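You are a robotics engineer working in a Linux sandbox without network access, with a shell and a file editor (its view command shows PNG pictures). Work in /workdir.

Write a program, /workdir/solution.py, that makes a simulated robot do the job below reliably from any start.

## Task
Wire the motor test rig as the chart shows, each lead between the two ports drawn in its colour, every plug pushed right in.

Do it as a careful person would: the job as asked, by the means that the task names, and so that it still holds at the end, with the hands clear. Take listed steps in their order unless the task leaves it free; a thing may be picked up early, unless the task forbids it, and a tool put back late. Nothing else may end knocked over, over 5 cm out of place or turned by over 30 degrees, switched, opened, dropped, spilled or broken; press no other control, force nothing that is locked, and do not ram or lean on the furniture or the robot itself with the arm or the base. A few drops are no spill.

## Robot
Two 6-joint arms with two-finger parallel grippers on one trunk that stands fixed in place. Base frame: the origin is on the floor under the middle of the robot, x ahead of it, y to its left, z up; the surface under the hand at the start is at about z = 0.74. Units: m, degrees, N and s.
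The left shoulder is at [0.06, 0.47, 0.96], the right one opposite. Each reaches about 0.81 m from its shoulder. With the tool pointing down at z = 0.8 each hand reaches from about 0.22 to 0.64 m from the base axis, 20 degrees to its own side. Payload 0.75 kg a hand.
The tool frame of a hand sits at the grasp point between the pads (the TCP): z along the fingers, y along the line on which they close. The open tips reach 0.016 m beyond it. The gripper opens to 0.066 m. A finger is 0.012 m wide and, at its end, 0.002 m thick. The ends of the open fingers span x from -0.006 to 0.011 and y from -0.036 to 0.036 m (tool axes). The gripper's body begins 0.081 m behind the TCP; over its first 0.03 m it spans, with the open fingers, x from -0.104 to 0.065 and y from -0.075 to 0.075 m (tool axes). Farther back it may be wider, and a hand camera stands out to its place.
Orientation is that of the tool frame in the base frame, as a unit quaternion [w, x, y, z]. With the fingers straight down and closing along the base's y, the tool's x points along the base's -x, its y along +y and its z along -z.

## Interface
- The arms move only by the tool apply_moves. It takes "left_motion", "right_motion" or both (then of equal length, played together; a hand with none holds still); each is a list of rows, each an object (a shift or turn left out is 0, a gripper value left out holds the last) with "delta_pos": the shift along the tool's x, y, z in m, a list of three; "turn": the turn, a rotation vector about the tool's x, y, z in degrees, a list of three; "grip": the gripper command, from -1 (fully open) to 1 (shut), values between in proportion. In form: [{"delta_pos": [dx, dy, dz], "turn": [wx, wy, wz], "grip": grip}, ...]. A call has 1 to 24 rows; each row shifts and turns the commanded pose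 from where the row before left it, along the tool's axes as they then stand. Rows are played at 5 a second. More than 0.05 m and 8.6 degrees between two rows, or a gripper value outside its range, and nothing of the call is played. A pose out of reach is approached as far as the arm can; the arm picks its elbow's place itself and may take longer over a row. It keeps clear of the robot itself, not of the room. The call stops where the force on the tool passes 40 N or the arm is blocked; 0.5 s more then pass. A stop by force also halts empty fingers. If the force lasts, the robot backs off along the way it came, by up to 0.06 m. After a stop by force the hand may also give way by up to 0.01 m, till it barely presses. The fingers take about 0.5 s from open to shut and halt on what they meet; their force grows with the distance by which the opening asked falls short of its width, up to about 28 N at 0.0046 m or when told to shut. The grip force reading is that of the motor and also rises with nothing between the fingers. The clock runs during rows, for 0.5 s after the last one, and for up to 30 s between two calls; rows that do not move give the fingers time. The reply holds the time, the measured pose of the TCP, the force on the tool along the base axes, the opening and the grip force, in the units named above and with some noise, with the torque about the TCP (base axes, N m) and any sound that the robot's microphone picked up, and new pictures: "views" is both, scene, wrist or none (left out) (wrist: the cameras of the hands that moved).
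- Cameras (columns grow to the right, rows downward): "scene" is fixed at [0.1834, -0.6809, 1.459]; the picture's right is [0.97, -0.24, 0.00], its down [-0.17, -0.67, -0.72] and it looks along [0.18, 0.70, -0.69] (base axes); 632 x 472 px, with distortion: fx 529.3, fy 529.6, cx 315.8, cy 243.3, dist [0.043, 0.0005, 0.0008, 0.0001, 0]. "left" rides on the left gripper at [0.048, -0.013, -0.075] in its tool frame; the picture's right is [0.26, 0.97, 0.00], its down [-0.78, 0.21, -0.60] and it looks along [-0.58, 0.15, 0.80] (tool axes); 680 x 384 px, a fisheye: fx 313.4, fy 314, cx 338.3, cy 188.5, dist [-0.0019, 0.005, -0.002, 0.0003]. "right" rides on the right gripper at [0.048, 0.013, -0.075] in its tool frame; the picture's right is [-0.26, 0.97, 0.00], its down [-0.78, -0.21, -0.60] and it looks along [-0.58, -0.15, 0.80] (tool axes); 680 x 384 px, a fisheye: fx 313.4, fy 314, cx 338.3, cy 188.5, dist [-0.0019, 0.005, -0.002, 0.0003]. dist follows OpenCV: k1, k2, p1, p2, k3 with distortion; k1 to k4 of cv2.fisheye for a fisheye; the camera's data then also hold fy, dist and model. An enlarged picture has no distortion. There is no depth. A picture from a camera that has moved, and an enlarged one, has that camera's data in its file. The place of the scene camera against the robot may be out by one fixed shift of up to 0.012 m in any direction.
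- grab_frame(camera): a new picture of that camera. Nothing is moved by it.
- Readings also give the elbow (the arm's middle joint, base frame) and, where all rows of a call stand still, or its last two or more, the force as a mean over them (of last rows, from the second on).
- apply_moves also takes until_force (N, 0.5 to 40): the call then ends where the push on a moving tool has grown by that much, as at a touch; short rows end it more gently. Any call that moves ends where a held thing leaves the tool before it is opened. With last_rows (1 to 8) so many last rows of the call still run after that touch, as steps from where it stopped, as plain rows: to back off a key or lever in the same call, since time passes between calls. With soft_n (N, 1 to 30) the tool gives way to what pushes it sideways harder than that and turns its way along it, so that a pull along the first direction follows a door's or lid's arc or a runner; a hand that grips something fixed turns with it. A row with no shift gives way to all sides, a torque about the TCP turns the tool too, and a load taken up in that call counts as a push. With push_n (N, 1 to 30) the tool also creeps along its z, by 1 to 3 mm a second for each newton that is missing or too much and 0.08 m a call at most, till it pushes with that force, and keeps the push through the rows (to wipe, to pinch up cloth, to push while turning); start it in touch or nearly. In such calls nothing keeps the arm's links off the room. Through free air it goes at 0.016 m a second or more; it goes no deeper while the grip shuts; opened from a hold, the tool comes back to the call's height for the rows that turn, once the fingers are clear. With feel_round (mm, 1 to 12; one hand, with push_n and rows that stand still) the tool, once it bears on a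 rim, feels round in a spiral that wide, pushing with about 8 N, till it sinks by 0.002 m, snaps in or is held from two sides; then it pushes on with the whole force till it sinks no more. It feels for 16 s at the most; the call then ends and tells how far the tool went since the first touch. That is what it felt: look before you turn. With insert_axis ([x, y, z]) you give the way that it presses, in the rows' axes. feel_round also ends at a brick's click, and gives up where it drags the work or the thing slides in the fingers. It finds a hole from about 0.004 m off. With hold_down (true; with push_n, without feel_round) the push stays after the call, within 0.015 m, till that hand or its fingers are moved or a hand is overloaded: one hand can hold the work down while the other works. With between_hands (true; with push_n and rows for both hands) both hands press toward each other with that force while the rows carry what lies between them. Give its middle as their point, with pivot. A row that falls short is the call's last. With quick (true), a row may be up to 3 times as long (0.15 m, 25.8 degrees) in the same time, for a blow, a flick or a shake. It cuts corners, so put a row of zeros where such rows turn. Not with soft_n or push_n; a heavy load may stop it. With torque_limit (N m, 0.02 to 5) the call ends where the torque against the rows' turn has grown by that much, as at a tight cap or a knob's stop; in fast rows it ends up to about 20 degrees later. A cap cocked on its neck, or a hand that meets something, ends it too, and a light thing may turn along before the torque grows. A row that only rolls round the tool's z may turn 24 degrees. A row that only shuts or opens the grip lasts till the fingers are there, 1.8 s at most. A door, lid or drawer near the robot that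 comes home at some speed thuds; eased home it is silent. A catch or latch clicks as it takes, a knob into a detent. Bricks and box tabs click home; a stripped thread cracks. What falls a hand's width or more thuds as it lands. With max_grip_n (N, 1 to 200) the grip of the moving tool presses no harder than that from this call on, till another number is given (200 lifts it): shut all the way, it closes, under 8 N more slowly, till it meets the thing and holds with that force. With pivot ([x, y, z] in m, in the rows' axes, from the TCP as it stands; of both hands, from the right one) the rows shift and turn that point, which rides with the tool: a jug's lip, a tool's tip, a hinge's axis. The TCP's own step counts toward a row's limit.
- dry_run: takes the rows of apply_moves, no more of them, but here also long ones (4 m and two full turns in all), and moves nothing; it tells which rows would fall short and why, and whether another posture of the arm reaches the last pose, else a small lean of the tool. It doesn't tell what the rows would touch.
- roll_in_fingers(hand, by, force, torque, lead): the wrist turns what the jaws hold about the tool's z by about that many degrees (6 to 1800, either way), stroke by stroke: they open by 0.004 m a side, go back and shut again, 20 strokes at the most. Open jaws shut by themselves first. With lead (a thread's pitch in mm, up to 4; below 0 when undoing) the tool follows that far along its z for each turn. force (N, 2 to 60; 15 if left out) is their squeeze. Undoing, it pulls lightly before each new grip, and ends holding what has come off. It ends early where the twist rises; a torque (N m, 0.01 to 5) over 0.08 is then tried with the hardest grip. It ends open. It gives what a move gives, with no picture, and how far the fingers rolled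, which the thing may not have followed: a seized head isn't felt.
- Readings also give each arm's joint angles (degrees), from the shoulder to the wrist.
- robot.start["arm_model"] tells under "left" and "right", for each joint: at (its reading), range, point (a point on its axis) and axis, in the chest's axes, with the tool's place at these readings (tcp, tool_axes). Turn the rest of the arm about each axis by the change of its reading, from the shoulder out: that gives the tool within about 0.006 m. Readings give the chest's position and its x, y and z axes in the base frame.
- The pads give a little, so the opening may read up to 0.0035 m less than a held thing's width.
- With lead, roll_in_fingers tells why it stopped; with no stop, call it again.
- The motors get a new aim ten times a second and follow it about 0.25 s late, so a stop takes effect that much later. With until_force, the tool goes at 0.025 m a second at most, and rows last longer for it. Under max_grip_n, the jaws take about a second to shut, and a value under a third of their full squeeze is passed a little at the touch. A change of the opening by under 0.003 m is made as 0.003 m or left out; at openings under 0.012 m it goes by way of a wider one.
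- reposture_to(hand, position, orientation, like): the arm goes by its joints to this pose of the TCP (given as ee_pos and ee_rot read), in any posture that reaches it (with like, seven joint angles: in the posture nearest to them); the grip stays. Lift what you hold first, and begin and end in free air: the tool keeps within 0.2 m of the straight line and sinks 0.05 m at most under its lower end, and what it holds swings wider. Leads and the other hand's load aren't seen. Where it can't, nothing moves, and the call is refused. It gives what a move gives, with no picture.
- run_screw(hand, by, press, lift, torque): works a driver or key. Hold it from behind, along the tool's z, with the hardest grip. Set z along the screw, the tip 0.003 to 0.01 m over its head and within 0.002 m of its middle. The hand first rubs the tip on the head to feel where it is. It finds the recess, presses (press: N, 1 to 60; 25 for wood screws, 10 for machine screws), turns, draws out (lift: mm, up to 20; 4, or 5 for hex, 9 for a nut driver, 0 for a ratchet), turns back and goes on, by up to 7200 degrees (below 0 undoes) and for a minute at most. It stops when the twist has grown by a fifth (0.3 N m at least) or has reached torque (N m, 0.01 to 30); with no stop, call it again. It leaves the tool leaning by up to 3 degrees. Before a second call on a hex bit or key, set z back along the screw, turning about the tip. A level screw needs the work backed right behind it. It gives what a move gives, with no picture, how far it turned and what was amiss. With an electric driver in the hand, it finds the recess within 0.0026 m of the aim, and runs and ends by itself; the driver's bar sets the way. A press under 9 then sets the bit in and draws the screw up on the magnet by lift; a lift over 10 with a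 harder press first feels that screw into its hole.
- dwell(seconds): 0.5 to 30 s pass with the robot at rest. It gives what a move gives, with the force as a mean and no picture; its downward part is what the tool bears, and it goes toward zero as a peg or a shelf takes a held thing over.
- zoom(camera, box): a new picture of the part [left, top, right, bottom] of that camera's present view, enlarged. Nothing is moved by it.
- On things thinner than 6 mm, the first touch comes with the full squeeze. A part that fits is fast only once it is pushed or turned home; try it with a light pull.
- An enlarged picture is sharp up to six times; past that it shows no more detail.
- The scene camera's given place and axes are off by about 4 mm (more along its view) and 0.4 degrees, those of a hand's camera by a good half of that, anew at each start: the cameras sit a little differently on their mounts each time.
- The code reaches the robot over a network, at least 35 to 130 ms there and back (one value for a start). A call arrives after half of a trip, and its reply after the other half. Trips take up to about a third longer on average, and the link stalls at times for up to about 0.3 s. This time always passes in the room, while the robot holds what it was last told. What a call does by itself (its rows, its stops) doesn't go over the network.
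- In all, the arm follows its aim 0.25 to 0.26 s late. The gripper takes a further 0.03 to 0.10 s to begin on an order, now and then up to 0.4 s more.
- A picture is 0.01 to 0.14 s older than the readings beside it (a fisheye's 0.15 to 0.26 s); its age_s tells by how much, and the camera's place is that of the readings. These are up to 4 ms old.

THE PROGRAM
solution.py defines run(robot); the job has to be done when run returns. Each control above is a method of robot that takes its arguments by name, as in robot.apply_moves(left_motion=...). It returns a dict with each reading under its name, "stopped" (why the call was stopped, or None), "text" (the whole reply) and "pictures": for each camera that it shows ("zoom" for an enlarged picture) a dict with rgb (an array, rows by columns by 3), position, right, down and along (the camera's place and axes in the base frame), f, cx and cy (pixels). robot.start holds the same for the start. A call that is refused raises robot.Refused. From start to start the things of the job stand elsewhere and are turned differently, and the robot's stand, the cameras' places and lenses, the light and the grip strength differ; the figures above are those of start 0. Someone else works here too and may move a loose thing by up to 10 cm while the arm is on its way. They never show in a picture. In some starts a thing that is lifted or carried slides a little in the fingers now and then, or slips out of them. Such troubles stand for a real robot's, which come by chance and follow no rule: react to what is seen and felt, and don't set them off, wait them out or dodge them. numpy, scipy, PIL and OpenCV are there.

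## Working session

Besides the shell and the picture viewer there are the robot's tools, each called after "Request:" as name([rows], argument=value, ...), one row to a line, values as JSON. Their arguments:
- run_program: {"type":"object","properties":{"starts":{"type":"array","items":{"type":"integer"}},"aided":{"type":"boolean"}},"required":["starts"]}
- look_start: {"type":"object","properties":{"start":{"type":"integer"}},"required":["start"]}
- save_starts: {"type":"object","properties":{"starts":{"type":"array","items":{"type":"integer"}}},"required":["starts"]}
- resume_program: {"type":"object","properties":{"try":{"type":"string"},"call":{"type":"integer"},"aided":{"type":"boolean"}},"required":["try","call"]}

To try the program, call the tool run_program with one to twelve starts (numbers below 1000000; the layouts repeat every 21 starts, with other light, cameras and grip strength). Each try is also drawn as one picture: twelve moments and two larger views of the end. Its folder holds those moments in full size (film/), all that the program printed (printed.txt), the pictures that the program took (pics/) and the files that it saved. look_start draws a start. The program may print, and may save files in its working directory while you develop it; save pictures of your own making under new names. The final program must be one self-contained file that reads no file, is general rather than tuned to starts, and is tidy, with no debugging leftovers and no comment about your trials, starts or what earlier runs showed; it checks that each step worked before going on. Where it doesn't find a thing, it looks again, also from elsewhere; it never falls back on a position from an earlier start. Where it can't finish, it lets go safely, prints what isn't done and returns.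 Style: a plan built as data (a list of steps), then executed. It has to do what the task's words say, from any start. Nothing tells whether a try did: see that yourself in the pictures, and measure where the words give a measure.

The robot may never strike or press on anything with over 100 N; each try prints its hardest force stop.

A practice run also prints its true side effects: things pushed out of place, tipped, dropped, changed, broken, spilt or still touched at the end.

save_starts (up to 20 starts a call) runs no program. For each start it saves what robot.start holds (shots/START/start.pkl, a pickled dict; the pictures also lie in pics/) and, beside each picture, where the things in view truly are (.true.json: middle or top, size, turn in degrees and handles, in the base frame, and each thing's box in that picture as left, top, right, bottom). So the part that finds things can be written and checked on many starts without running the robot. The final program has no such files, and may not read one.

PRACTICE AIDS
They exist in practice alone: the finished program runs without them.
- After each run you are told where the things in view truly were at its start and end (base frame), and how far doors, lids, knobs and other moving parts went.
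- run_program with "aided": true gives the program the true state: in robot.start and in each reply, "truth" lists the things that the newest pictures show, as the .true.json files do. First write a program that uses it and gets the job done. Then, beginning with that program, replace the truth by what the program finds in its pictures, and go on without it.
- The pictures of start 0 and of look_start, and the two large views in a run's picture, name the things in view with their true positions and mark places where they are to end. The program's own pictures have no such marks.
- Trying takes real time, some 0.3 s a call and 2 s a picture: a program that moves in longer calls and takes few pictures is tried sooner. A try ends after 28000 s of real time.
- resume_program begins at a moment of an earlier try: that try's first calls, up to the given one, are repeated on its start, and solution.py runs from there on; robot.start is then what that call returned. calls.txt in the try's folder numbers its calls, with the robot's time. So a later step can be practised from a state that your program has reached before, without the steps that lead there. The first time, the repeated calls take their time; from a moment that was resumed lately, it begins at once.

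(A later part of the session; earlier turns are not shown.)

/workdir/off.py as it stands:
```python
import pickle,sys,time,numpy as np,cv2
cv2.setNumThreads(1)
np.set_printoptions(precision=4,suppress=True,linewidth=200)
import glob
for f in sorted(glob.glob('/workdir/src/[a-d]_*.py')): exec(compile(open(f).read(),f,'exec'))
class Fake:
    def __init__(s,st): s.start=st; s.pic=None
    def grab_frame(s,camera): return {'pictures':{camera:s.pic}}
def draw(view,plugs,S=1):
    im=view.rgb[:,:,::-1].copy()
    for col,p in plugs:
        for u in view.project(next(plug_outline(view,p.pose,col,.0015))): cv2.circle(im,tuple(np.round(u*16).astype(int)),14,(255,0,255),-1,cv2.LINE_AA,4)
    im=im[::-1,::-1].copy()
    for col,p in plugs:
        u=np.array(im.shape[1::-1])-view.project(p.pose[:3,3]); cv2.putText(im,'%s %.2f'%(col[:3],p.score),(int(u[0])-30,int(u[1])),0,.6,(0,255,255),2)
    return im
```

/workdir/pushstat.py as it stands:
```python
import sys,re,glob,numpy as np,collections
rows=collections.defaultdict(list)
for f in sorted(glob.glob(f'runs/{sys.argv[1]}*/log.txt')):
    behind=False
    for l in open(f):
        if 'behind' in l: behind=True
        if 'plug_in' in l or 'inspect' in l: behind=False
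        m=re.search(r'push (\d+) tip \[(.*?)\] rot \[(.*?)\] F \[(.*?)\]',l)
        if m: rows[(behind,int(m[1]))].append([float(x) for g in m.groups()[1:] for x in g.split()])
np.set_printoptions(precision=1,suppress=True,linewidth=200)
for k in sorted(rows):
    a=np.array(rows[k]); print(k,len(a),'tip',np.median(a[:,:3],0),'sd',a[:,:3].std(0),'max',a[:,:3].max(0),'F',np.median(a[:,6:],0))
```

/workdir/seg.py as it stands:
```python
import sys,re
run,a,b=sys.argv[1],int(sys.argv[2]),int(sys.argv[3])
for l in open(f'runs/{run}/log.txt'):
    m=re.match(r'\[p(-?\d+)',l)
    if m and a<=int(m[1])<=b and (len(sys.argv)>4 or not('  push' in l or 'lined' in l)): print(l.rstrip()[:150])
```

Request:
run_program(starts=[72,73,74,75,76,77,78,79,80,81,82,84])

```text
start 72: the program ran to its end; ended at 747 s after 443 calls; force stops 0; side effects: none; picture: runs/025_start72/film.png
truly, at the start (base frame, m): red test lead middle [0.317, 0.39, 0.743]; red plug middle [0.439, 0.404, 0.746], turned -96.0 degrees; red plug middle [0.434, 0.35, 0.746], turned -96.0 degrees; black test lead middle [0.315, 0.166, 0.743]; black plug middle [0.436, 0.142, 0.746], turned -114.0 degrees; black plug middle [0.414, 0.093, 0.746], turned -114.0 degrees; white test lead middle [0.264, -0.14, 0.743]; white plug middle [0.383, -0.112, 0.746], turned -89.0 degrees; white plug middle [0.383, -0.166, 0.746], turned -89.0 degrees; yellow test lead middle [0.322, 0.264, 0.743]; yellow plug middle [0.44, 0.3, 0.746], turned -86.0 degrees; yellow plug middle [0.444, 0.247, 0.746], turned -86.0 degrees; blue test lead middle [0.287, -0.333, 0.743]; blue plug middle [0.363, -0.236, 0.746], turned -51.0 degrees; blue plug middle [0.397, -0.278, 0.746], turned -51.0 degrees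; green test lead middle [0.295, -0.039, 0.743]
truly, at the end (base frame, m): red test lead middle [0.37, 0.21, 0.767]; red plug middle [0.477, 0.315, 0.785], turned -90.0 degrees; red plug middle [0.477, 0.105, 0.785], turned -90.0 degrees; black test lead middle [0.37, 0.174, 0.762]; black plug middle [0.477, 0.275, 0.785], turned -90.0 degrees; black plug middle [0.477, 0.072, 0.785], turned -90.0 degrees; white test lead middle [0.378, 0.113, 0.767]; white plug middle [0.476, 0.039, 0.785], turned -91.0 degrees; white plug middle [0.476, 0.18, 0.785], turned -90.0 degrees; yellow test lead middle [0.372, -0.078, 0.773]; yellow plug middle [0.477, -0.142, 0.785], turned -120.0 degrees; yellow plug middle [0.477, 0.006, 0.785], turned -90.0 degrees; blue test lead middle [0.366, -0.112, 0.769]; blue plug middle [0.477, -0.027, 0.785], turned -90.0 degrees; blue plug middle [0.477, -0.208, 0.785], turned -90.0 degrees; green test lead middle [0.361, -0.116, 0.763]
seated [0, 1, 2, 3, 4, 5, 6, 7, 8, 9, 10, 11]

start 73: the program ran to its end; ended at 1097 s after 616 calls; force stops 0; side effects: none; picture: runs/025_start73/film.png
truly, at the start (base frame, m): red test lead middle [0.384, 0.489, 0.743]; red plug middle [0.499, 0.444, 0.746], turned -124.0 degrees; red plug middle [0.468, 0.399, 0.746], turned -124.0 degrees; black test lead middle [0.333, 0.093, 0.746]; black plug middle [0.413, 0.172, 0.746], turned -67.0 degrees; black plug middle [0.458, 0.136, 0.746], turned -62.0 degrees; white test lead middle [0.333, -0.03, 0.743]; white plug middle [0.45, -0.065, 0.746], turned -119.0 degrees; white plug middle [0.424, -0.112, 0.746], turned -119.0 degrees; yellow test lead middle [0.31, 0.345, 0.743]; yellow plug middle [0.43, 0.322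, 0.746], turned -114.0 degrees; yellow plug middle [0.409, 0.272, 0.746], turned -114.0 degrees; blue test lead middle [0.338, -0.143, 0.743]; blue plug middle [0.459, -0.162, 0.746], turned -111.0 degrees; blue plug middle [0.439, -0.212, 0.746], turned -111.0 degrees; green test lead middle [0.358, 0.074, 0.743]
truly, at the end (base frame, m): red test lead middle [0.42, 0.26, 0.765]; red plug middle [0.527, 0.365, 0.785], turned -90.0 degrees; red plug middle [0.527, 0.155, 0.785], turned -90.0 degrees; black test lead middle [0.42, 0.223, 0.763]; black plug middle [0.527, 0.325, 0.785], turned -90.0 degrees; black plug middle [0.527, 0.122, 0.785], turned -90.0 degrees; white test lead middle [0.422, 0.155, 0.772]; white plug middle [0.526, 0.089, 0.785], turned 89.0 degrees; white plug middle [0.526, 0.23, 0.785], turned -90.0 degrees; yellow test lead middle [0.43, -0.024, 0.765]; yellow plug middle [0.527, -0.092, 0.785], turned -90.0 degrees; yellow plug middle [0.527, 0.056, 0.785], turned -90.0 degrees; blue test lead middle [0.416, -0.065, 0.768]; blue plug middle [0.527, 0.023, 0.785], turned -90.0 degrees; blue plug middle [0.527, -0.158, 0.785], turned -90.0 degrees; green test lead middle [0.412, -0.068, 0.762]
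seated [0, 1, 2, 3, 4, 5, 6, 7, 8, 9, 10, 11]

start 74: the program ran to its end; ended at 832 s after 495 calls; force stops 0; side effects: none; picture: runs/025_start74/film.png
truly, at the start (base frame, m): red test lead middle [0.271, 0.429, 0.743]; red plug middle [0.388, 0.47, 0.746], turned -83.0 degrees; red plug middle [0.392, 0.416, 0.746], turned -78.0 degrees; black test lead middle [0.362, 0.147, 0.743]; black plug middle [0.47, 0.206, 0.746], turned -74.0 degrees; black plug middle [0.485, 0.154, 0.746], turned -74.0 degrees; white test lead middle [0.362, -0.063, 0.743]; white plug middle [0.465, 0.002, 0.746], turned -71.0 degrees; white plug middle [0.483, -0.049, 0.746], turned -71.0 degrees; yellow test lead middle [0.355, 0.376, 0.744]; yellow plug middle [0.475, 0.386, 0.746], turned -98.0 degrees; yellow plug middle [0.472, 0.337, 0.746], turned -97.0 degrees; blue test lead middle [0.329, -0.207, 0.743]; blue plug middle [0.406, -0.111, 0.746], turned -51.0 degrees; blue plug middle [0.439, -0.153, 0.746], turned -51.0 degrees; green test lead middle [0.349, 0.049, 0.743]
truly, at the end (base frame, m): red test lead middle [0.42, 0.314, 0.769]; red plug middle [0.527, 0.415, 0.785], turned -90.0 degrees; red plug middle [0.527, 0.205, 0.785], turned -88.0 degrees; black test lead middle [0.42, 0.273, 0.763]; black plug middle [0.527, 0.375, 0.785], turned -90.0 degrees; black plug middle [0.527, 0.172, 0.785], turned -90.0 degrees; white test lead middle [0.413, 0.209, 0.763]; white plug middle [0.526, 0.28, 0.785], turned -90.0 degrees; white plug middle [0.526, 0.139, 0.785], turned -90.0 degrees; yellow test lead middle [0.431, 0.033, 0.764]; yellow plug middle [0.527, -0.042, 0.785], turned -90.0 degrees; yellow plug middle [0.527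, 0.106, 0.785], turned -90.0 degrees; blue test lead middle [0.42, -0.012, 0.779]; blue plug middle [0.527, -0.108, 0.785], turned -90.0 degrees; blue plug middle [0.526, 0.073, 0.785], turned -89.0 degrees; green test lead middle [0.413, -0.022, 0.76]
seated [0, 1, 2, 3, 4, 5, 6, 7, 8, 9, 10, 11]

start 75: the program ran to its end; ended at 1042 s after 575 calls; force stops 0; side effects: none; picture: runs/025_start75/film.png
truly, at the start (base frame, m): red test lead middle [0.269, 0.25, 0.744]; red plug middle [0.347, 0.346, 0.746], turned -51.0 degrees; red plug middle [0.378, 0.304, 0.746], turned -54.0 degrees; black test lead middle [0.259, 0.139, 0.743]; black plug middle [0.382, 0.126, 0.746], turned -109.0 degrees; black plug middle [0.364, 0.075, 0.746], turned -109.0 degrees; white test lead middle [0.272, -0.137, 0.743]; white plug middle [0.383, -0.085, 0.746], turned -78.0 degrees; white plug middle [0.394, -0.138, 0.746], turned -78.0 degrees; yellow test lead middle [0.318, 0.212, 0.744]; yellow plug middle [0.441, 0.221, 0.746], turned -98.0 degrees; yellow plug middle [0.431, 0.168, 0.746], turned -98.0 degrees; blue test lead middle [0.378, -0.284, 0.743]; blue plug middle [0.499, -0.263, 0.746], turned -93.0 degrees; blue plug middle [0.497, -0.317, 0.746], turned -93.0 degrees; green test lead middle [0.311, 0.051, 0.743]
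truly, at the end (base frame, m): red test lead middle [0.376, 0.212, 0.777]; red plug middle [0.477, 0.315, 0.785], turned 71.0 degrees; red plug middle [0.477, 0.105, 0.785], turned 90.0 degrees; black test lead middle [0.37, 0.173, 0.763]; black plug middle [0.477, 0.275, 0.785], turned -90.0 degrees; black plug middle [0.477, 0.072, 0.785], turned -90.0 degrees; white test lead middle [0.371, 0.109, 0.773]; white plug middle [0.476, 0.039, 0.785], turned 94.0 degrees; white plug middle [0.476, 0.18, 0.785], turned -90.0 degrees; yellow test lead middle [0.364, -0.068, 0.763]; yellow plug middle [0.477, 0.006, 0.785], turned -90.0 degrees; yellow plug middle [0.477, -0.142, 0.785], turned -91.0 degrees; blue test lead middle [0.366, -0.117, 0.765]; blue plug middle [0.477, -0.027, 0.785], turned -90.0 degrees; blue plug middle [0.477, -0.208, 0.785], turned -90.0 degrees; green test lead middle [0.401, -0.123, 0.768]
seated [0, 1, 2, 3, 4, 5, 6, 7, 8, 9, 10, 11]

start 76: the program ran to its end; ended at 1954 s after 1064 calls; force stops 0; side effects: none; picture: runs/025_start76/film.png
truly, at the start (base frame, m): red test lead middle [0.3, 0.471, 0.743]; red plug middle [0.422, 0.48, 0.746], turned -98.0 degrees; red plug middle [0.414, 0.427, 0.746], turned -98.0 degrees; black test lead middle [0.264, 0.18, 0.744]; black plug middle [0.385, 0.161, 0.746], turned -111.0 degrees; black plug middle [0.365, 0.11, 0.746], turned -113.0 degrees; white test lead middle [0.31, 0.003, 0.743]; white plug middle [0.427, -0.033, 0.746], turned -120.0 degrees; white plug middle [0.4, -0.079, 0.746], turned -120.0 degrees; yellow test lead middle [0.281, 0.252, 0.744]; yellow plug middle [0.399, 0.29, 0.746], turned -85.0 degrees; yellow plug middle [0.401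, 0.236, 0.746], turned -85.0 degrees; blue test lead middle [0.283, -0.153, 0.743]; blue plug middle [0.406, -0.149, 0.746], turned -101.0 degrees; blue plug middle [0.396, -0.202, 0.746], turned -101.0 degrees; green test lead middle [0.311, 0.062, 0.745]
truly, at the end (base frame, m): red test lead middle [0.369, 0.261, 0.767]; red plug middle [0.476, 0.365, 0.785], turned -90.0 degrees; red plug middle [0.477, 0.155, 0.785], turned -90.0 degrees; black test lead middle [0.389, 0.186, 0.776]; black plug middle [0.477, 0.122, 0.785], turned 91.0 degrees; black plug middle [0.476, 0.325, 0.785], turned 91.0 degrees; white test lead middle [0.401, 0.188, 0.769]; white plug middle [0.476, 0.23, 0.785], turned -90.0 degrees; white plug middle [0.476, 0.089, 0.785], turned 90.0 degrees; yellow test lead middle [0.372, -0.04, 0.772]; yellow plug middle [0.477, 0.056, 0.785], turned -90.0 degrees; yellow plug middle [0.477, -0.092, 0.785], turned -90.0 degrees; blue test lead middle [0.367, -0.066, 0.763]; blue plug middle [0.477, 0.023, 0.785], turned -90.0 degrees; blue plug middle [0.477, -0.158, 0.785], turned -90.0 degrees; green test lead middle [0.362, -0.073, 0.764]
seated [0, 1, 2, 3, 4, 5, 6, 7, 8, 9, 10, 11]

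start 77: the program ran to its end; ended at 831 s after 472 calls; force stops 0; side effects: none; picture: runs/025_start77/film.png
truly, at the start (base frame, m): red test lead middle [0.301, 0.353, 0.743]; red plug middle [0.398, 0.428, 0.746], turned -65.0 degrees; red plug middle [0.421, 0.379, 0.746], turned -65.0 degrees; black test lead middle [0.307, 0.017, 0.745]; black plug middle [0.387, 0.112, 0.746], turned -53.0 degrees; black plug middle [0.417, 0.068, 0.746], turned -52.0 degrees; white test lead middle [0.264, -0.094, 0.743]; white plug middle [0.384, -0.118, 0.746], turned -114.0 degrees; white plug middle [0.362, -0.167, 0.746], turned -114.0 degrees; yellow test lead middle [0.296, 0.214, 0.743]; yellow plug middle [0.415, 0.247, 0.746], turned -87.0 degrees; yellow plug middle [0.417, 0.193, 0.746], turned -87.0 degrees; blue test lead middle [0.372, -0.315, 0.743]; blue plug middle [0.491, -0.283, 0.746], turned -88.0 degrees; blue plug middle [0.493, -0.337, 0.746], turned -88.0 degrees; green test lead middle [0.301, -0.005, 0.744]
truly, at the end (base frame, m): red test lead middle [0.369, 0.21, 0.771]; red plug middle [0.477, 0.315, 0.785], turned -90.0 degrees; red plug middle [0.477, 0.105, 0.785], turned -90.0 degrees; black test lead middle [0.37, 0.174, 0.764]; black plug middle [0.477, 0.275, 0.785], turned -90.0 degrees; black plug middle [0.477, 0.072, 0.785], turned -90.0 degrees; white test lead middle [0.371, 0.104, 0.77]; white plug middle [0.476, 0.039, 0.785], turned 91.0 degrees; yellow test lead middle [0.389, -0.06, 0.774]; yellow plug middle [0.477, 0.006, 0.785], turned -90.0 degrees; yellow plug middle [0.477, -0.142, 0.785], turned -90.0 degrees; blue test lead middle [0.366, -0.117, 0.765]; blue plug middle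 [0.477, -0.027, 0.785], turned -90.0 degrees; blue plug middle [0.477, -0.208, 0.785], turned -90.0 degrees; green test lead middle [0.363, -0.12, 0.76]; green plug middle [0.477, -0.06, 0.785], turned -90.0 degrees
seated [0, 1, 2, 3, 4, 5, 6, 7, 8, 9, 10, 11]

start 78: the program ran to its end; ended at 773 s after 440 calls; force stops 0; side effects: none; picture: runs/025_start78/film.png
truly, at the start (base frame, m): red test lead middle [0.34, 0.374, 0.744]; red plug middle [0.431, 0.436, 0.746], turned -77.0 degrees; red plug middle [0.474, 0.392, 0.746], turned -72.0 degrees; black test lead middle [0.366, 0.136, 0.743]; black plug middle [0.476, 0.191, 0.746], turned -76.0 degrees; black plug middle [0.489, 0.139, 0.746], turned -76.0 degrees; white test lead middle [0.341, -0.038, 0.743]; white plug middle [0.455, -0.075, 0.746], turned -119.0 degrees; white plug middle [0.433, -0.119, 0.746], turned -121.0 degrees; yellow test lead middle [0.347, 0.34, 0.744]; yellow plug middle [0.474, 0.34, 0.746], turned -97.0 degrees; yellow plug middle [0.454, 0.291, 0.746], turned -103.0 degrees; blue test lead middle [0.376, -0.185, 0.743]; blue plug middle [0.49, -0.231, 0.746], turned -124.0 degrees; blue plug middle [0.459, -0.275, 0.746], turned -124.0 degrees; green test lead middle [0.339, 0.047, 0.743]
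truly, at the end (base frame, m): red test lead middle [0.42, 0.261, 0.765]; red plug middle [0.527, 0.365, 0.785], turned -90.0 degrees; red plug middle [0.527, 0.155, 0.785], turned -90.0 degrees; black test lead middle [0.42, 0.222, 0.762]; black plug middle [0.527, 0.325, 0.785], turned -89.0 degrees; black plug middle [0.527, 0.122, 0.785], turned -90.0 degrees; white test lead middle [0.413, 0.159, 0.764]; white plug middle [0.526, 0.23, 0.785], turned -90.0 degrees; white plug middle [0.526, 0.089, 0.785], turned -90.0 degrees; yellow test lead middle [0.414, -0.018, 0.764]; yellow plug middle [0.527, 0.056, 0.785], turned -90.0 degrees; yellow plug middle [0.527, -0.092, 0.785], turned -90.0 degrees; blue test lead middle [0.416, -0.067, 0.768]; blue plug middle [0.527, 0.023, 0.785], turned -90.0 degrees; blue plug middle [0.527, -0.158, 0.785], turned -90.0 degrees; green test lead middle [0.411, -0.065, 0.763]
seated [0, 1, 2, 3, 4, 5, 6, 7, 8, 9, 10, 11]

start 79: the program ran to its end; ended at 780 s after 453 calls; force stops 0; side effects: none; picture: runs/025_start79/film.png
truly, at the start (base frame, m): red test lead middle [0.371, 0.294, 0.743]; red plug middle [0.491, 0.32, 0.746], turned -90.0 degrees; red plug middle [0.49, 0.266, 0.746], turned -91.0 degrees; black test lead middle [0.357, 0.164, 0.744]; black plug middle [0.424, 0.062, 0.746], turned -155.0 degrees; black plug middle [0.394, 0.051, 0.746], turned -151.0 degrees; white test lead middle [0.336, -0.172, 0.743]; white plug middle [0.457, -0.164, 0.746], turned -99.0 degrees; white plug middle [0.449, -0.218, 0.746], turned -99.0 degrees; yellow test lead middle [0.35, 0.178, 0.745]; yellow plug middle [0.447, 0.255, 0.746], turned -65.0 degrees; yellow plug middle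 [0.481, 0.173, 0.748], turned -84.0 degrees; blue test lead middle [0.37, -0.34, 0.743]; blue plug middle [0.471, -0.27, 0.746], turned -68.0 degrees; blue plug middle [0.492, -0.32, 0.746], turned -68.0 degrees; green test lead middle [0.343, -0.013, 0.743]
truly, at the end (base frame, m): red test lead middle [0.419, 0.158, 0.772]; red plug middle [0.527, 0.265, 0.785], turned -90.0 degrees; red plug middle [0.527, 0.055, 0.785], turned -90.0 degrees; black test lead middle [0.482, 0.116, 0.768]; black plug middle [0.527, 0.225, 0.785], turned -90.0 degrees; black plug middle [0.527, 0.022, 0.785], turned 90.0 degrees; white test lead middle [0.411, 0.061, 0.77]; white plug middle [0.524, 0.13, 0.785], turned -90.0 degrees; white plug middle [0.525, -0.011, 0.785], turned -90.0 degrees; yellow test lead middle [0.413, -0.115, 0.766]; yellow plug middle [0.527, -0.192, 0.785], turned 90.0 degrees; yellow plug middle [0.527, -0.044, 0.785], turned 90.0 degrees; blue test lead middle [0.415, -0.166, 0.768]; blue plug middle [0.527, -0.077, 0.785], turned -90.0 degrees; blue plug middle [0.527, -0.258, 0.785], turned -90.0 degrees; green test lead middle [0.412, -0.168, 0.762]
seated [0, 1, 2, 3, 4, 5, 6, 7, 8, 9, 10, 11]

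start 80: the program ran to its end; ended at 888 s after 521 calls; force stops 0; side effects: none; picture: runs/025_start80/film.png
truly, at the start (base frame, m): red test lead middle [0.328, 0.321, 0.743]; red plug middle [0.437, 0.378, 0.746], turned -75.0 degrees; red plug middle [0.451, 0.326, 0.746], turned -75.0 degrees; black test lead middle [0.279, 0.027, 0.744]; black plug middle [0.399, 0.053, 0.746], turned -90.0 degrees; black plug middle [0.399, -0.001, 0.746], turned -91.0 degrees; white test lead middle [0.284, -0.129, 0.743]; white plug middle [0.403, -0.104, 0.746], turned -91.0 degrees; white plug middle [0.403, -0.158, 0.746], turned -91.0 degrees; yellow test lead middle [0.319, 0.191, 0.743]; yellow plug middle [0.408, 0.274, 0.746], turned -60.0 degrees; yellow plug middle [0.436, 0.228, 0.746], turned -60.0 degrees; blue test lead middle [0.337, -0.239, 0.743]; blue plug middle [0.46, -0.245, 0.746], turned -105.0 degrees; blue plug middle [0.446, -0.297, 0.746], turned -105.0 degrees; green test lead middle [0.359, 0.006, 0.743]
truly, at the end (base frame, m): red test lead middle [0.422, 0.2, 0.763]; red plug middle [0.527, 0.315, 0.785], turned -90.0 degrees; red plug middle [0.527, 0.105, 0.785], turned -90.0 degrees; black test lead middle [0.419, 0.173, 0.766]; black plug middle [0.527, 0.275, 0.785], turned -90.0 degrees; black plug middle [0.527, 0.072, 0.785], turned -90.0 degrees; white test lead middle [0.429, 0.134, 0.778]; yellow test lead middle [0.414, -0.065, 0.764]; yellow plug middle [0.527, 0.006, 0.785], turned -90.0 degrees; yellow plug middle [0.527, -0.142, 0.785], turned -90.0 degrees; blue test lead middle [0.416, -0.116, 0.767]; green test lead middle [0.412, -0.118, 0.762]; green plug middle [0.527, -0.06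, 0.785], turned -90.0 degrees; green plug middle [0.527, -0.175, 0.785], turned -90.0 degrees
seated [0, 1, 2, 3, 4, 5, 6, 7, 8, 9, 10, 11]

start 81: the program ran to its end; ended at 855 s after 513 calls; force stops 0; side effects: none; picture: runs/025_start81/film.png
truly, at the start (base frame, m): red test lead middle [0.349, 0.412, 0.743]; red plug middle [0.466, 0.374, 0.746], turned -121.0 degrees; red plug middle [0.438, 0.328, 0.746], turned -121.0 degrees; black test lead middle [0.354, 0.052, 0.743]; black plug middle [0.469, 0.096, 0.746], turned -82.0 degrees; black plug middle [0.476, 0.043, 0.746], turned -82.0 degrees; white test lead middle [0.282, -0.172, 0.744]; white plug middle [0.408, -0.145, 0.746], turned -89.0 degrees; white plug middle [0.392, -0.203, 0.746], turned -89.0 degrees; yellow test lead middle [0.354, 0.226, 0.743]; yellow plug middle [0.477, 0.233, 0.746], turned -99.0 degrees; yellow plug middle [0.468, 0.18, 0.746], turned -99.0 degrees; blue test lead middle [0.353, -0.186, 0.743]; blue plug middle [0.474, -0.163, 0.746], turned -92.0 degrees; blue plug middle [0.472, -0.217, 0.746], turned -91.0 degrees; green test lead middle [0.313, -0.023, 0.743]
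truly, at the end (base frame, m): red test lead middle [0.42, 0.16, 0.766]; red plug middle [0.527, 0.265, 0.785], turned -90.0 degrees; red plug middle [0.527, 0.055, 0.785], turned -90.0 degrees; black test lead middle [0.42, 0.123, 0.763]; black plug middle [0.527, 0.225, 0.785], turned -90.0 degrees; black plug middle [0.527, 0.022, 0.785], turned -90.0 degrees; white test lead middle [0.413, 0.061, 0.763]; white plug middle [0.526, 0.13, 0.785], turned -90.0 degrees; white plug middle [0.526, -0.011, 0.785], turned -90.0 degrees; yellow test lead middle [0.415, -0.118, 0.766]; yellow plug middle [0.527, -0.192, 0.785], turned 90.0 degrees; yellow plug middle [0.527, -0.044, 0.785], turned 90.0 degrees; blue test lead middle [0.417, -0.167, 0.763]; blue plug middle [0.527, -0.077, 0.785], turned -90.0 degrees; blue plug middle [0.527, -0.258, 0.785], turned -90.0 degrees; green test lead middle [0.411, -0.169, 0.764]
seated [0, 1, 2, 3, 4, 5, 6, 7, 8, 9, 10, 11]

start 82: the program ran to its end; ended at 1082 s after 633 calls; force stops 0; side effects: none; picture: runs/025_start82/film.png
truly, at the start (base frame, m): red test lead middle [0.34, 0.352, 0.743]; red plug middle [0.439, 0.424, 0.746], turned -67.0 degrees; red plug middle [0.46, 0.375, 0.746], turned -67.0 degrees; black test lead middle [0.29, 0.097, 0.743]; black plug middle [0.409, 0.123, 0.746], turned -90.0 degrees; black plug middle [0.409, 0.069, 0.746], turned -90.0 degrees; white test lead middle [0.296, -0.102, 0.744]; white plug middle [0.406, -0.062, 0.746], turned -90.0 degrees; white plug middle [0.423, -0.128, 0.746], turned -90.0 degrees; yellow test lead middle [0.357, 0.246, 0.743]; yellow plug middle [0.478, 0.27, 0.746], turned -91.0 degrees; yellow plug middle [0.476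, 0.216, 0.746], turned -91.0 degrees; blue test lead middle [0.251, -0.288, 0.742]; blue plug middle [0.335, -0.198, 0.746], turned -56.0 degrees; blue plug middle [0.365, -0.243, 0.746], turned -56.0 degrees; green test lead middle [0.37, -0.059, 0.743]
truly, at the end (base frame, m): red test lead middle [0.42, 0.21, 0.766]; red plug middle [0.527, 0.315, 0.785], turned -90.0 degrees; red plug middle [0.527, 0.105, 0.785], turned -90.0 degrees; black test lead middle [0.419, 0.173, 0.764]; black plug middle [0.526, 0.275, 0.785], turned -90.0 degrees; black plug middle [0.527, 0.072, 0.785], turned -90.0 degrees; white test lead middle [0.413, 0.109, 0.764]; white plug middle [0.526, 0.18, 0.785], turned -90.0 degrees; white plug middle [0.526, 0.039, 0.785], turned -90.0 degrees; yellow test lead middle [0.419, -0.075, 0.772]; yellow plug middle [0.527, -0.142, 0.785], turned -179.0 degrees; yellow plug middle [0.527, 0.006, 0.785], turned -90.0 degrees; blue test lead middle [0.418, -0.126, 0.763]; blue plug middle [0.527, -0.027, 0.785], turned -90.0 degrees; blue plug middle [0.527, -0.208, 0.785], turned -90.0 degrees; green test lead middle [0.429, -0.147, 0.786]
seated [0, 1, 2, 3, 4, 5, 6, 7, 8, 9, 10, 11]

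start 84: the program ran to its end; ended at 818 s after 479 calls; force stops 0; side effects: none; picture: runs/025_start84/film.png
truly, at the start (base frame, m): red test lead middle [0.266, 0.265, 0.743]; red plug middle [0.374, 0.322, 0.746], turned -74.0 degrees; red plug middle [0.389, 0.27, 0.746], turned -75.0 degrees; black test lead middle [0.275, 0.103, 0.743]; black plug middle [0.391, 0.095, 0.746], turned -107.0 degrees; black plug middle [0.388, 0.043, 0.746], turned -112.0 degrees; white test lead middle [0.313, -0.157, 0.743]; white plug middle [0.432, -0.183, 0.746], turned -115.0 degrees; white plug middle [0.409, -0.231, 0.746], turned -115.0 degrees; yellow test lead middle [0.301, 0.19, 0.743]; yellow plug middle [0.43, 0.214, 0.746], turned -90.0 degrees; yellow plug middle [0.411, 0.162, 0.746], turned -89.0 degrees; blue test lead middle [0.269, -0.289, 0.743]; blue plug middle [0.392, -0.291, 0.746], turned -103.0 degrees; blue plug middle [0.38, -0.343, 0.746], turned -103.0 degrees; green test lead middle [0.283, -0.044, 0.743]
truly, at the end (base frame, m): red test lead middle [0.37, 0.16, 0.767]; red plug middle [0.477, 0.265, 0.785], turned -90.0 degrees; red plug middle [0.477, 0.055, 0.785], turned -90.0 degrees; black test lead middle [0.37, 0.124, 0.764]; black plug middle [0.477, 0.225, 0.785], turned -90.0 degrees; black plug middle [0.477, 0.022, 0.785], turned -90.0 degrees; white test lead middle [0.363, 0.06, 0.763]; white plug middle [0.476, 0.13, 0.785], turned -90.0 degrees; white plug middle [0.476, -0.011, 0.785], turned -90.0 degrees; yellow test lead middle [0.364, -0.118, 0.765]; yellow plug middle [0.477, -0.192, 0.785], turned 90.0 degrees; yellow plug middle [0.477, -0.044, 0.785], turned 90.0 degrees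; blue test lead middle [0.366, -0.168, 0.768]; blue plug middle [0.477, -0.077, 0.785], turned -90.0 degrees; green test lead middle [0.362, -0.167, 0.763]; green plug middle [0.477, -0.11, 0.785], turned -90.0 degrees
seated [0, 1, 2, 3, 4, 5, 6, 7, 8, 9, 10, 11]
```

```bash
cd /workdir; python3 pushstat.py 025; python3 summ.py 025 900
```

```text
(False, 0) 185 tip [16.9  0.3 -0.4] sd [2.5 0.5 0.7] max [18.7  1.3  1.6] F [ 0. -4. -2.]
(False, 3) 163 tip [ 5.9  0.1 -0.7] sd [0.7 0.4 0.4] max [8.6 0.8 0.2] F [-12.   3.   1.]
(False, 6) 1 tip [ 1.6 -0.9  1.1] sd [0. 0. 0.] max [ 1.6 -0.9  1.1] F [-7.  0.  2.]
(False, 7) 31 tip [13.5  0.2 -0.7] sd [1.1 0.4 0.9] max [16.4  1.1  1.5] F [ 0. -6.  1.]
(False, 9) 1 tip [ 5.4  0.7 -0.2] sd [0. 0. 0.] max [ 5.4  0.7 -0.2] F [-5.  1. -3.]
(False, 10) 17 tip [11.9  0.6 -0.6] sd [2.2 0.6 1. ] max [15.1  1.2  1.5] F [ 9. -4.  1.]
(False, 13) 160 tip [16.1  0.2 -0.7] sd [1.8 0.5 0.6] max [17.7  1.3  1.2] F [-2.5 -6.  -2. ]
(False, 16) 52 tip [16.9  0.2 -0.8] sd [1.7 0.7 0.6] max [18.4  1.6  0.7] F [-3.5 -3.  -5. ]
(False, 18) 152 tip [17.2  0.2 -0.4] sd [1.  0.6 0.6] max [18.6  1.9  1.3] F [-6. -6. -2.]
(False, 19) 2 tip [15.6  0.1 -0.7] sd [0.1 0.2 0.7] max [15.7  0.2 -0. ] F [-2.5 -5.  -7.5]
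(False, 22) 4 tip [18.1  0.1  0.5] sd [0.3 0.1 0.8] max [18.7  0.1  1.5] F [  0.   -6.  -10.5]
(True, 0) 12 tip [16.  -1.3 -2.8] sd [1.9 1.6 1.3] max [17.9  3.   0.4] F [-4.  -2.5  2.5]
(True, 13) 12 tip [12.8 -0.7 -3.2] sd [1.9 1.6 1.1] max [18.   2.2 -0.5] F [-16.5  -7.5   2. ]
(True, 16) 15 tip [12.9 -1.1 -3.5] sd [2.1 1.6 1.1] max [18.4  3.7 -1. ] F [-20.  -7.   4.]
(True, 18) 7 tip [16.8 -1.7 -2.6] sd [1.1 2.8 0.3] max [18.7  4.4 -2. ] F [-20.  -6.   2.]
(True, 19) 6 tip [13.2 -2.3 -3.5] sd [1.8 0.8 1.1] max [16.7 -1.3 -1. ] F [-22.5  -5.5   4. ]
(True, 22) 7 tip [15.8 -2.5 -2.8] sd [1.9 1.5 1. ] max [17.3 -1.2 -1.3] F [-24.  -6.   4.]
(True, 25) 4 tip [13.2 -1.9 -3.5] sd [1.2 0.6 1.1] max [16.  -1.2 -1.5] F [-31.5  -7.5   6. ]
025_start72 end 747.1 s, 136 pics, 442 calls seated 12
   bla: *13 *16 | whi: P@37 *13 s4 *13 | gre: *13 SILENT@73 iOUT-4.4@74 BEHIND@74 *16 | yel: *13x2 | red: *16x2 | blu: *13 *16 | gre: !! All leads are wired as the chart shows.@136
025_start73 end 1096.8 s, 183 pics, 615 calls seated 12
   gre: *13 SILENT@36 iOUT-3.9@37 BEHIND@37 *16 | yel: *13 M@53 *13 | bla: *16x2 | red: *13 *22 | whi: !! white lead: the white plug is not seen clearly in the fingers@103 s5 OVER@107 P@108 *13 AFRESH@128 pop@131 *16 s2 *13 | blu: *13 AFRESH@157 pop@160 *16 *13 | gre: !! All leads are wired as the chart shows.@183
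025_start74 end 832.0 s, 152 pics, 494 calls seated 12
   bla: *16 *13 | whi: *13x2 | gre: SILENT@66 iOUT-3.8@67 BEHIND@67 *16 *13 | yel: *13 s1 OVER@89 AFRESH@90 pop@93 *13x2 | red: *16 *13 | blu: *16 s2 *16 | gre: !! All leads are wired as the chart shows.@152
025_start75 end 1042.0 s, 166 pics, 574 calls seated 12
   bla: *13 *16 | whi: P@39 *13 s5 bad@55 *13 | gre: P@63 *16 SILENT@82 iOUT-4.5@83 BEHIND@83 SILENT@84 iOUT-4.8@85 *16 | yel: *13 *16 | red: *13 *16 | blu: *16 s1 OVER@133 AFRESH@134 pop@137 *16 AFRESH@141 pop@144 *16 *13 | gre: !! All leads are wired as the chart shows.@166
025_start76 end 1954.3 s, 321 pics, 1063 calls seated 12
   whi: *16 gone@39 AFRESH@45 pop@48 *13x2 | blu: *13x2 | gre: *16 SILENT@92 iOUT-4.@93 BEHIND@93 *19 | yel: *13 s3 OVER@109 AFRESH@110 pop@113 *13 M@121 gone@124 AFRESH@125 pop@128 *13 AFRESH@133 pop@136 *13 M@145 gone@147 AFRESH@153 pop@156 *13 AFRESH@160 pop@163 *13 gone@174x2 AFRESH@191 pop@194 *13 AFRESH@198 pop@201 *13 M@206 mv AFRESH@209 pop@212 *13 FAILED@216 | bla: s5 OVER@220 s4 cl0.0@224 OVER@228 s3 bad@233 s5 bad@239 *22 *16 | red: *13 *16 | yel: M@294 s1 BLOCK@298 M@299 s4 *16 | gre: !! All leads are wired as the chart shows.@321
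025_start77 end 831.1 s, 146 pics, 471 calls seated 12
   bla: *13x2 | whi: P@37 *13 s5 *13 | gre: *13 SILENT@77 iOUT-4.@78 BEHIND@78 *13 | yel: *13 M@92 *13 | red: *13x2 | blu: *16 *13 | gre: !! All leads are wired as the chart shows.@146
025_start78 end 772.5 s, 136 pics, 439 calls seated 12
   bla: *16x2 | whi: *13x2 | gre: *13 SILENT@71 BEHIND@72 *13 | yel: *13 s2 *13 | red: *16 *13 | blu: *13x2 | gre: !! All leads are wired as the chart shows.@136
025_start79 end 780.1 s, 142 pics, 452 calls seated 12
   whi: *13x2 | gre: *13 SILENT@55 iOUT-2.1@56 BEHIND@56 *13 | yel: P@60 s1 *13 s3 *13 | bla: s4 *13x2 | red: *13 *16 | blu: *13 *16 | gre: !! All leads are wired as the chart shows.@142
025_start80 end 887.7 s, 157 pics, 520 calls seated 12
   whi: P@23 *13x2 | gre: *13 SILENT@59 iOUT-4.1@60 BEHIND@60 SILENT@62 iOUT-4.2@63 *16 | yel: *13 AFRESH@75 pop@78 *13 M@83 *13 | red: *13x2 | bla: s3 *16 *13 | blu: *13 *16 | gre: !! All leads are wired as the chart shows.@157
025_start81 end 854.5 s, 158 pics, 512 calls seated 12
   bla: *13x2 | whi: *13x2 | blu: *16 *13 | gre: *16 SILENT@93 iOUT-4.4@94 BEHIND@94 *22 | yel: P@97 *13 AFRESH@111 pop@114 bad@115 *13 s4 EDGE0.86@129 *13 | red: *13x2 | gre: !! All leads are wired as the chart shows.@158
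025_start82 end 1081.5 s, 190 pics, 632 calls seated 12
   bla: *16 *13 | whi: *13x2 | gre: *13 SILENT@69 iOUT-4.2@70 BEHIND@70 *16 | yel: s2 OVER@76 thud@81 SLIP@81 *13 *16 | red: *13 *16 | blu: *13 OVER@130 AFRESH@131 pop@134 *16 M@139 s4 nbtw@142 M@143 s5 OVER@146 AFRESH@147 pop@150 *13 OVER@157 AFRESH@158 pop@161 bad@162 *16 *13 | gre: !! All leads are wired as the chart shows.@190
025_start84 end 817.7 s, 145 pics, 478 calls seated 12
   bla: *13x2 | whi: *13 M@47 *13 | gre: *13 SILENT@73 iOUT-4.6@74 BEHIND@74 SILENT@75 iOUT-3.5@76 *13 | yel: P@79 *13x2 | red: *13x2 | blu: *13 s1 *16 | gre: !! All leads are wired as the chart shows.@145
```

```bash
cd /workdir; awk '/=== wire white/{f=1;c++} /=== wire/&&!/white/{f=0} f' runs/025_start79/log.txt | cut -c1-140 | head -80
```

```text
[p24 c57] === wire white
[p25 c59] found [ 445.3 -220.5  744.9] -10; [ 453.9 -166.8  745.3] -9;
[p26 c61] pick right 25 0 -0.2 [ 445.3 -220.5  744.9] -10
[p29 c70]  hold [ 3.2 -0.1 15. ] [ 0.2 24.1  0.3] 0.0108 0.75
[p29 c70] hoist right [356.5  62.5 746. ] 65 -1.0 0
[p29 c73] plug_in 5
[p32 c80]  lined tip [-3.1  0.3  0.2] rot [12.2  0.3 -0.2] F [ -9. -10.   1.]  [ 3.3 -0.1 14.7] [-0.2 24.4  0.2] 0.84 [5]
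[p32 c81]   push 3 tip [ 5.7 -0.  -0.9] rot [12.2  0.2 -0.3] F [-16. -13.   3.] 
[p32 c81] opening 0.0108
[p32 c82]   push 13 tip [14.9 -0.3 -0.4] rot [12.6 -0.3  0. ] F [-10.   0.   2.] snap
[p32 c83]   push 18 tip [15.2 -0.4 -0.6] rot [12.3 -0.1 -0.4] F [-14.   2.   5.] 
[p32 c84]   push 0 tip [14.9 -0.5 -0.6] rot [12.  -0.2 -0.6] F [-10. -12.   3.] 
[p33 c87]  inspect [ 0.3  0.2 -0.4] 0.76 port 5 [4, 6, 7, 5]
[p34 c90] found [360.1   6.5 745. ] 42;
[p34 c90] pick left 15 0 0.8 [360.1   6.5 745. ] 42
[p37 c100]  hold [-0.2  0.1 12.8] [-0.  14.7  0.2] 0.0108 0.83
[p37 c100] plug_in 2
[p39 c105]  lined tip [-5.9  0.5 -0.3] rot [ 0.  -0.1  0.2] F [-9.  7.  1.]  [-0.4  0.2 13.2] [ 0.  14.1  0.1] 0.79 [2]
[p39 c106]   push 3 tip [ 5.  -0.1 -0.6] rot [0.2 0.3 0.1] F [-15.   9.   1.] 
[p39 c106] opening 0.0108
[p39 c107]   push 13 tip [13.3  0.1 -0.5] rot [-0.2 -0.  -0. ] F [  4. -12.  -4.] snap
[p39 c108]   push 18 tip [14.4  0.2 -0.4] rot [-0.2 -0.  -0.1] F [  0. -13.  -3.] 
[p39 c109]   push 0 tip [14.3  0.4 -0.1] rot [-0.5 -0.2 -0.3] F [ 3. -4. -5.] 
[p40 c112]  inspect [ 0.2  0.4 -0.3] 0.75 port 2 [2]
[p135 c435] === wire white
[p136 c437]  inspect [-1.9  0.1 -0.3] 0.76 port 2 [2]
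[p137 c440]  inspect [-1.2  0.2 -0.3] 0.77 port 5 [5]
[p142 c450] === wire white
[p142 c450] === wire white
```

```bash
cd /workdir; python3 seg.py 025_start76 94 217 | grep -v "opening\|inspect\| hold" | cut -c1-130
```

```text
[p95 c299] === wire yellow
[p96 c302] found [404.1 278.9 744.7] 5; [404.7 224.5 744.8] 5;
[p97 c304] pick left 20 0 0.1 [404.1 278.9 744.7] 5
[p100 c314] hoist left [362.5 -62.5 746. ] -65 1.0 0
[p100 c318] plug_in 6
[p107 c339] found [407.8 -15.2 749.1] -22;
[p107 c339] pick right 25 0 0.1 [407.8 -15.2 749.1] -22
[p108 c341]  style 3
[p109 c344] !! yellow lead: a cord lies over the yellow plug
[p110 c348] found [410.5 -17.2 749.1] -27;
[p110 c348] start_afresh
[p113 c364] heard pop
[p113 c364] hoist left [312.5  -0.  746. ] -65 1.0 0
[p113 c367] plug_in 6
[p121 c392] found [400.1 -16.7 747.3] -171;
[p121 c392] move_over
[p122 c394] pick right 0 0 2.9 [400.1 -16.7 747.3] -171
[p124 c400] !! yellow lead: the yellow plug is not where it was seen
[p125 c402] found [383.8 -45.3 747. ] -89;
[p125 c402] start_afresh
[p128 c417] heard pop
[p128 c417] hoist left [300. -25. 746.] -65 1.0 0
[p128 c420] plug_in 6
[p133 c436] found [354.4  -8.5 748.2] -84;
[p133 c436] start_afresh
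[p136 c450] heard pop
[p136 c450] hoist left [362.5 -62.5 746. ] -65 1.0 0
[p136 c453] plug_in 6
[p145 c478] found [384.4 -31.5 745.7] 144;
[p145 c478] move_over
[p146 c480] pick right 10 -8 1.4 [384.4 -31.5 745.7] 144
[p147 c483] !! yellow lead: the yellow plug is not where it was seen
[p153 c496] found [384.  -31.7 745.7] 144;
[p153 c496] start_afresh
[p156 c511] heard pop
[p156 c511] hoist left [362.5 -62.5 746. ] -65 1.0 0
[p156 c514] plug_in 6
[p160 c529] found [361.2 -20.8 752.7] -124;
[p160 c529] start_afresh
[p163 c545] heard pop
[p163 c545] hoist left [287.5 -37.5 746. ] -65 1.0 0
[p163 c548] plug_in 6
[p173 c579] found [323.5 -35.8 746.2] 171;
[p173 c579] pick right 25 0 -0.4 [323.5 -35.8 746.2] 171
[p174 c582] !! yellow lead: the yellow plug is not where it was seen
[p180 c595] found [323.4 -35.9 746.1] 170;
[p180 c595] pick right 25 0 -0.4 [323.4 -35.9 746.1] 170
[p181 c598] !! yellow lead: the yellow plug is not where it was seen
[p191 c623] found
[p191 c623] start_afresh
[p194 c639] heard pop
[p194 c639] hoist left [312.5  -0.  746. ] -65 1.0 0
[p194 c642] plug_in 6
[p198 c656] found [343.4 -15.9 748.5] -12;
[p198 c656] start_afresh
[p201 c671] heard pop
[p201 c672] hoist left [362.5 -62.5 746. ] -65 1.0 0
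[p201 c675] plug_in 6
[p206 c692] found [353.1 -20.1 752.8] -120;
[p206 c692] move_over
[p207 c695] pick left 25 0 0.2 [353.1 -20.1 752.8] -120
[p208 c697] !! yellow lead: the yellow plug has moved
[p209 c700] found [355.7 -21.8 749.1] -126;
[p209 c700] start_afresh
[p212 c715] heard pop
[p212 c715] hoist left [287.5 -50.  746. ] -65 1.0 0
[p212 c718] plug_in 6
[p216 c732] !! g: the yellow lead is not wired
[p216 c732] === wire black
[p217 c734] found [383.5  85.  744.9] 63;
```

```bash
cd /workdir; python3 rec.py 025_start76 4 .5 107,121,133,145,160,173,198,206,124,147,174,294 n
```

```text
(no output)
```

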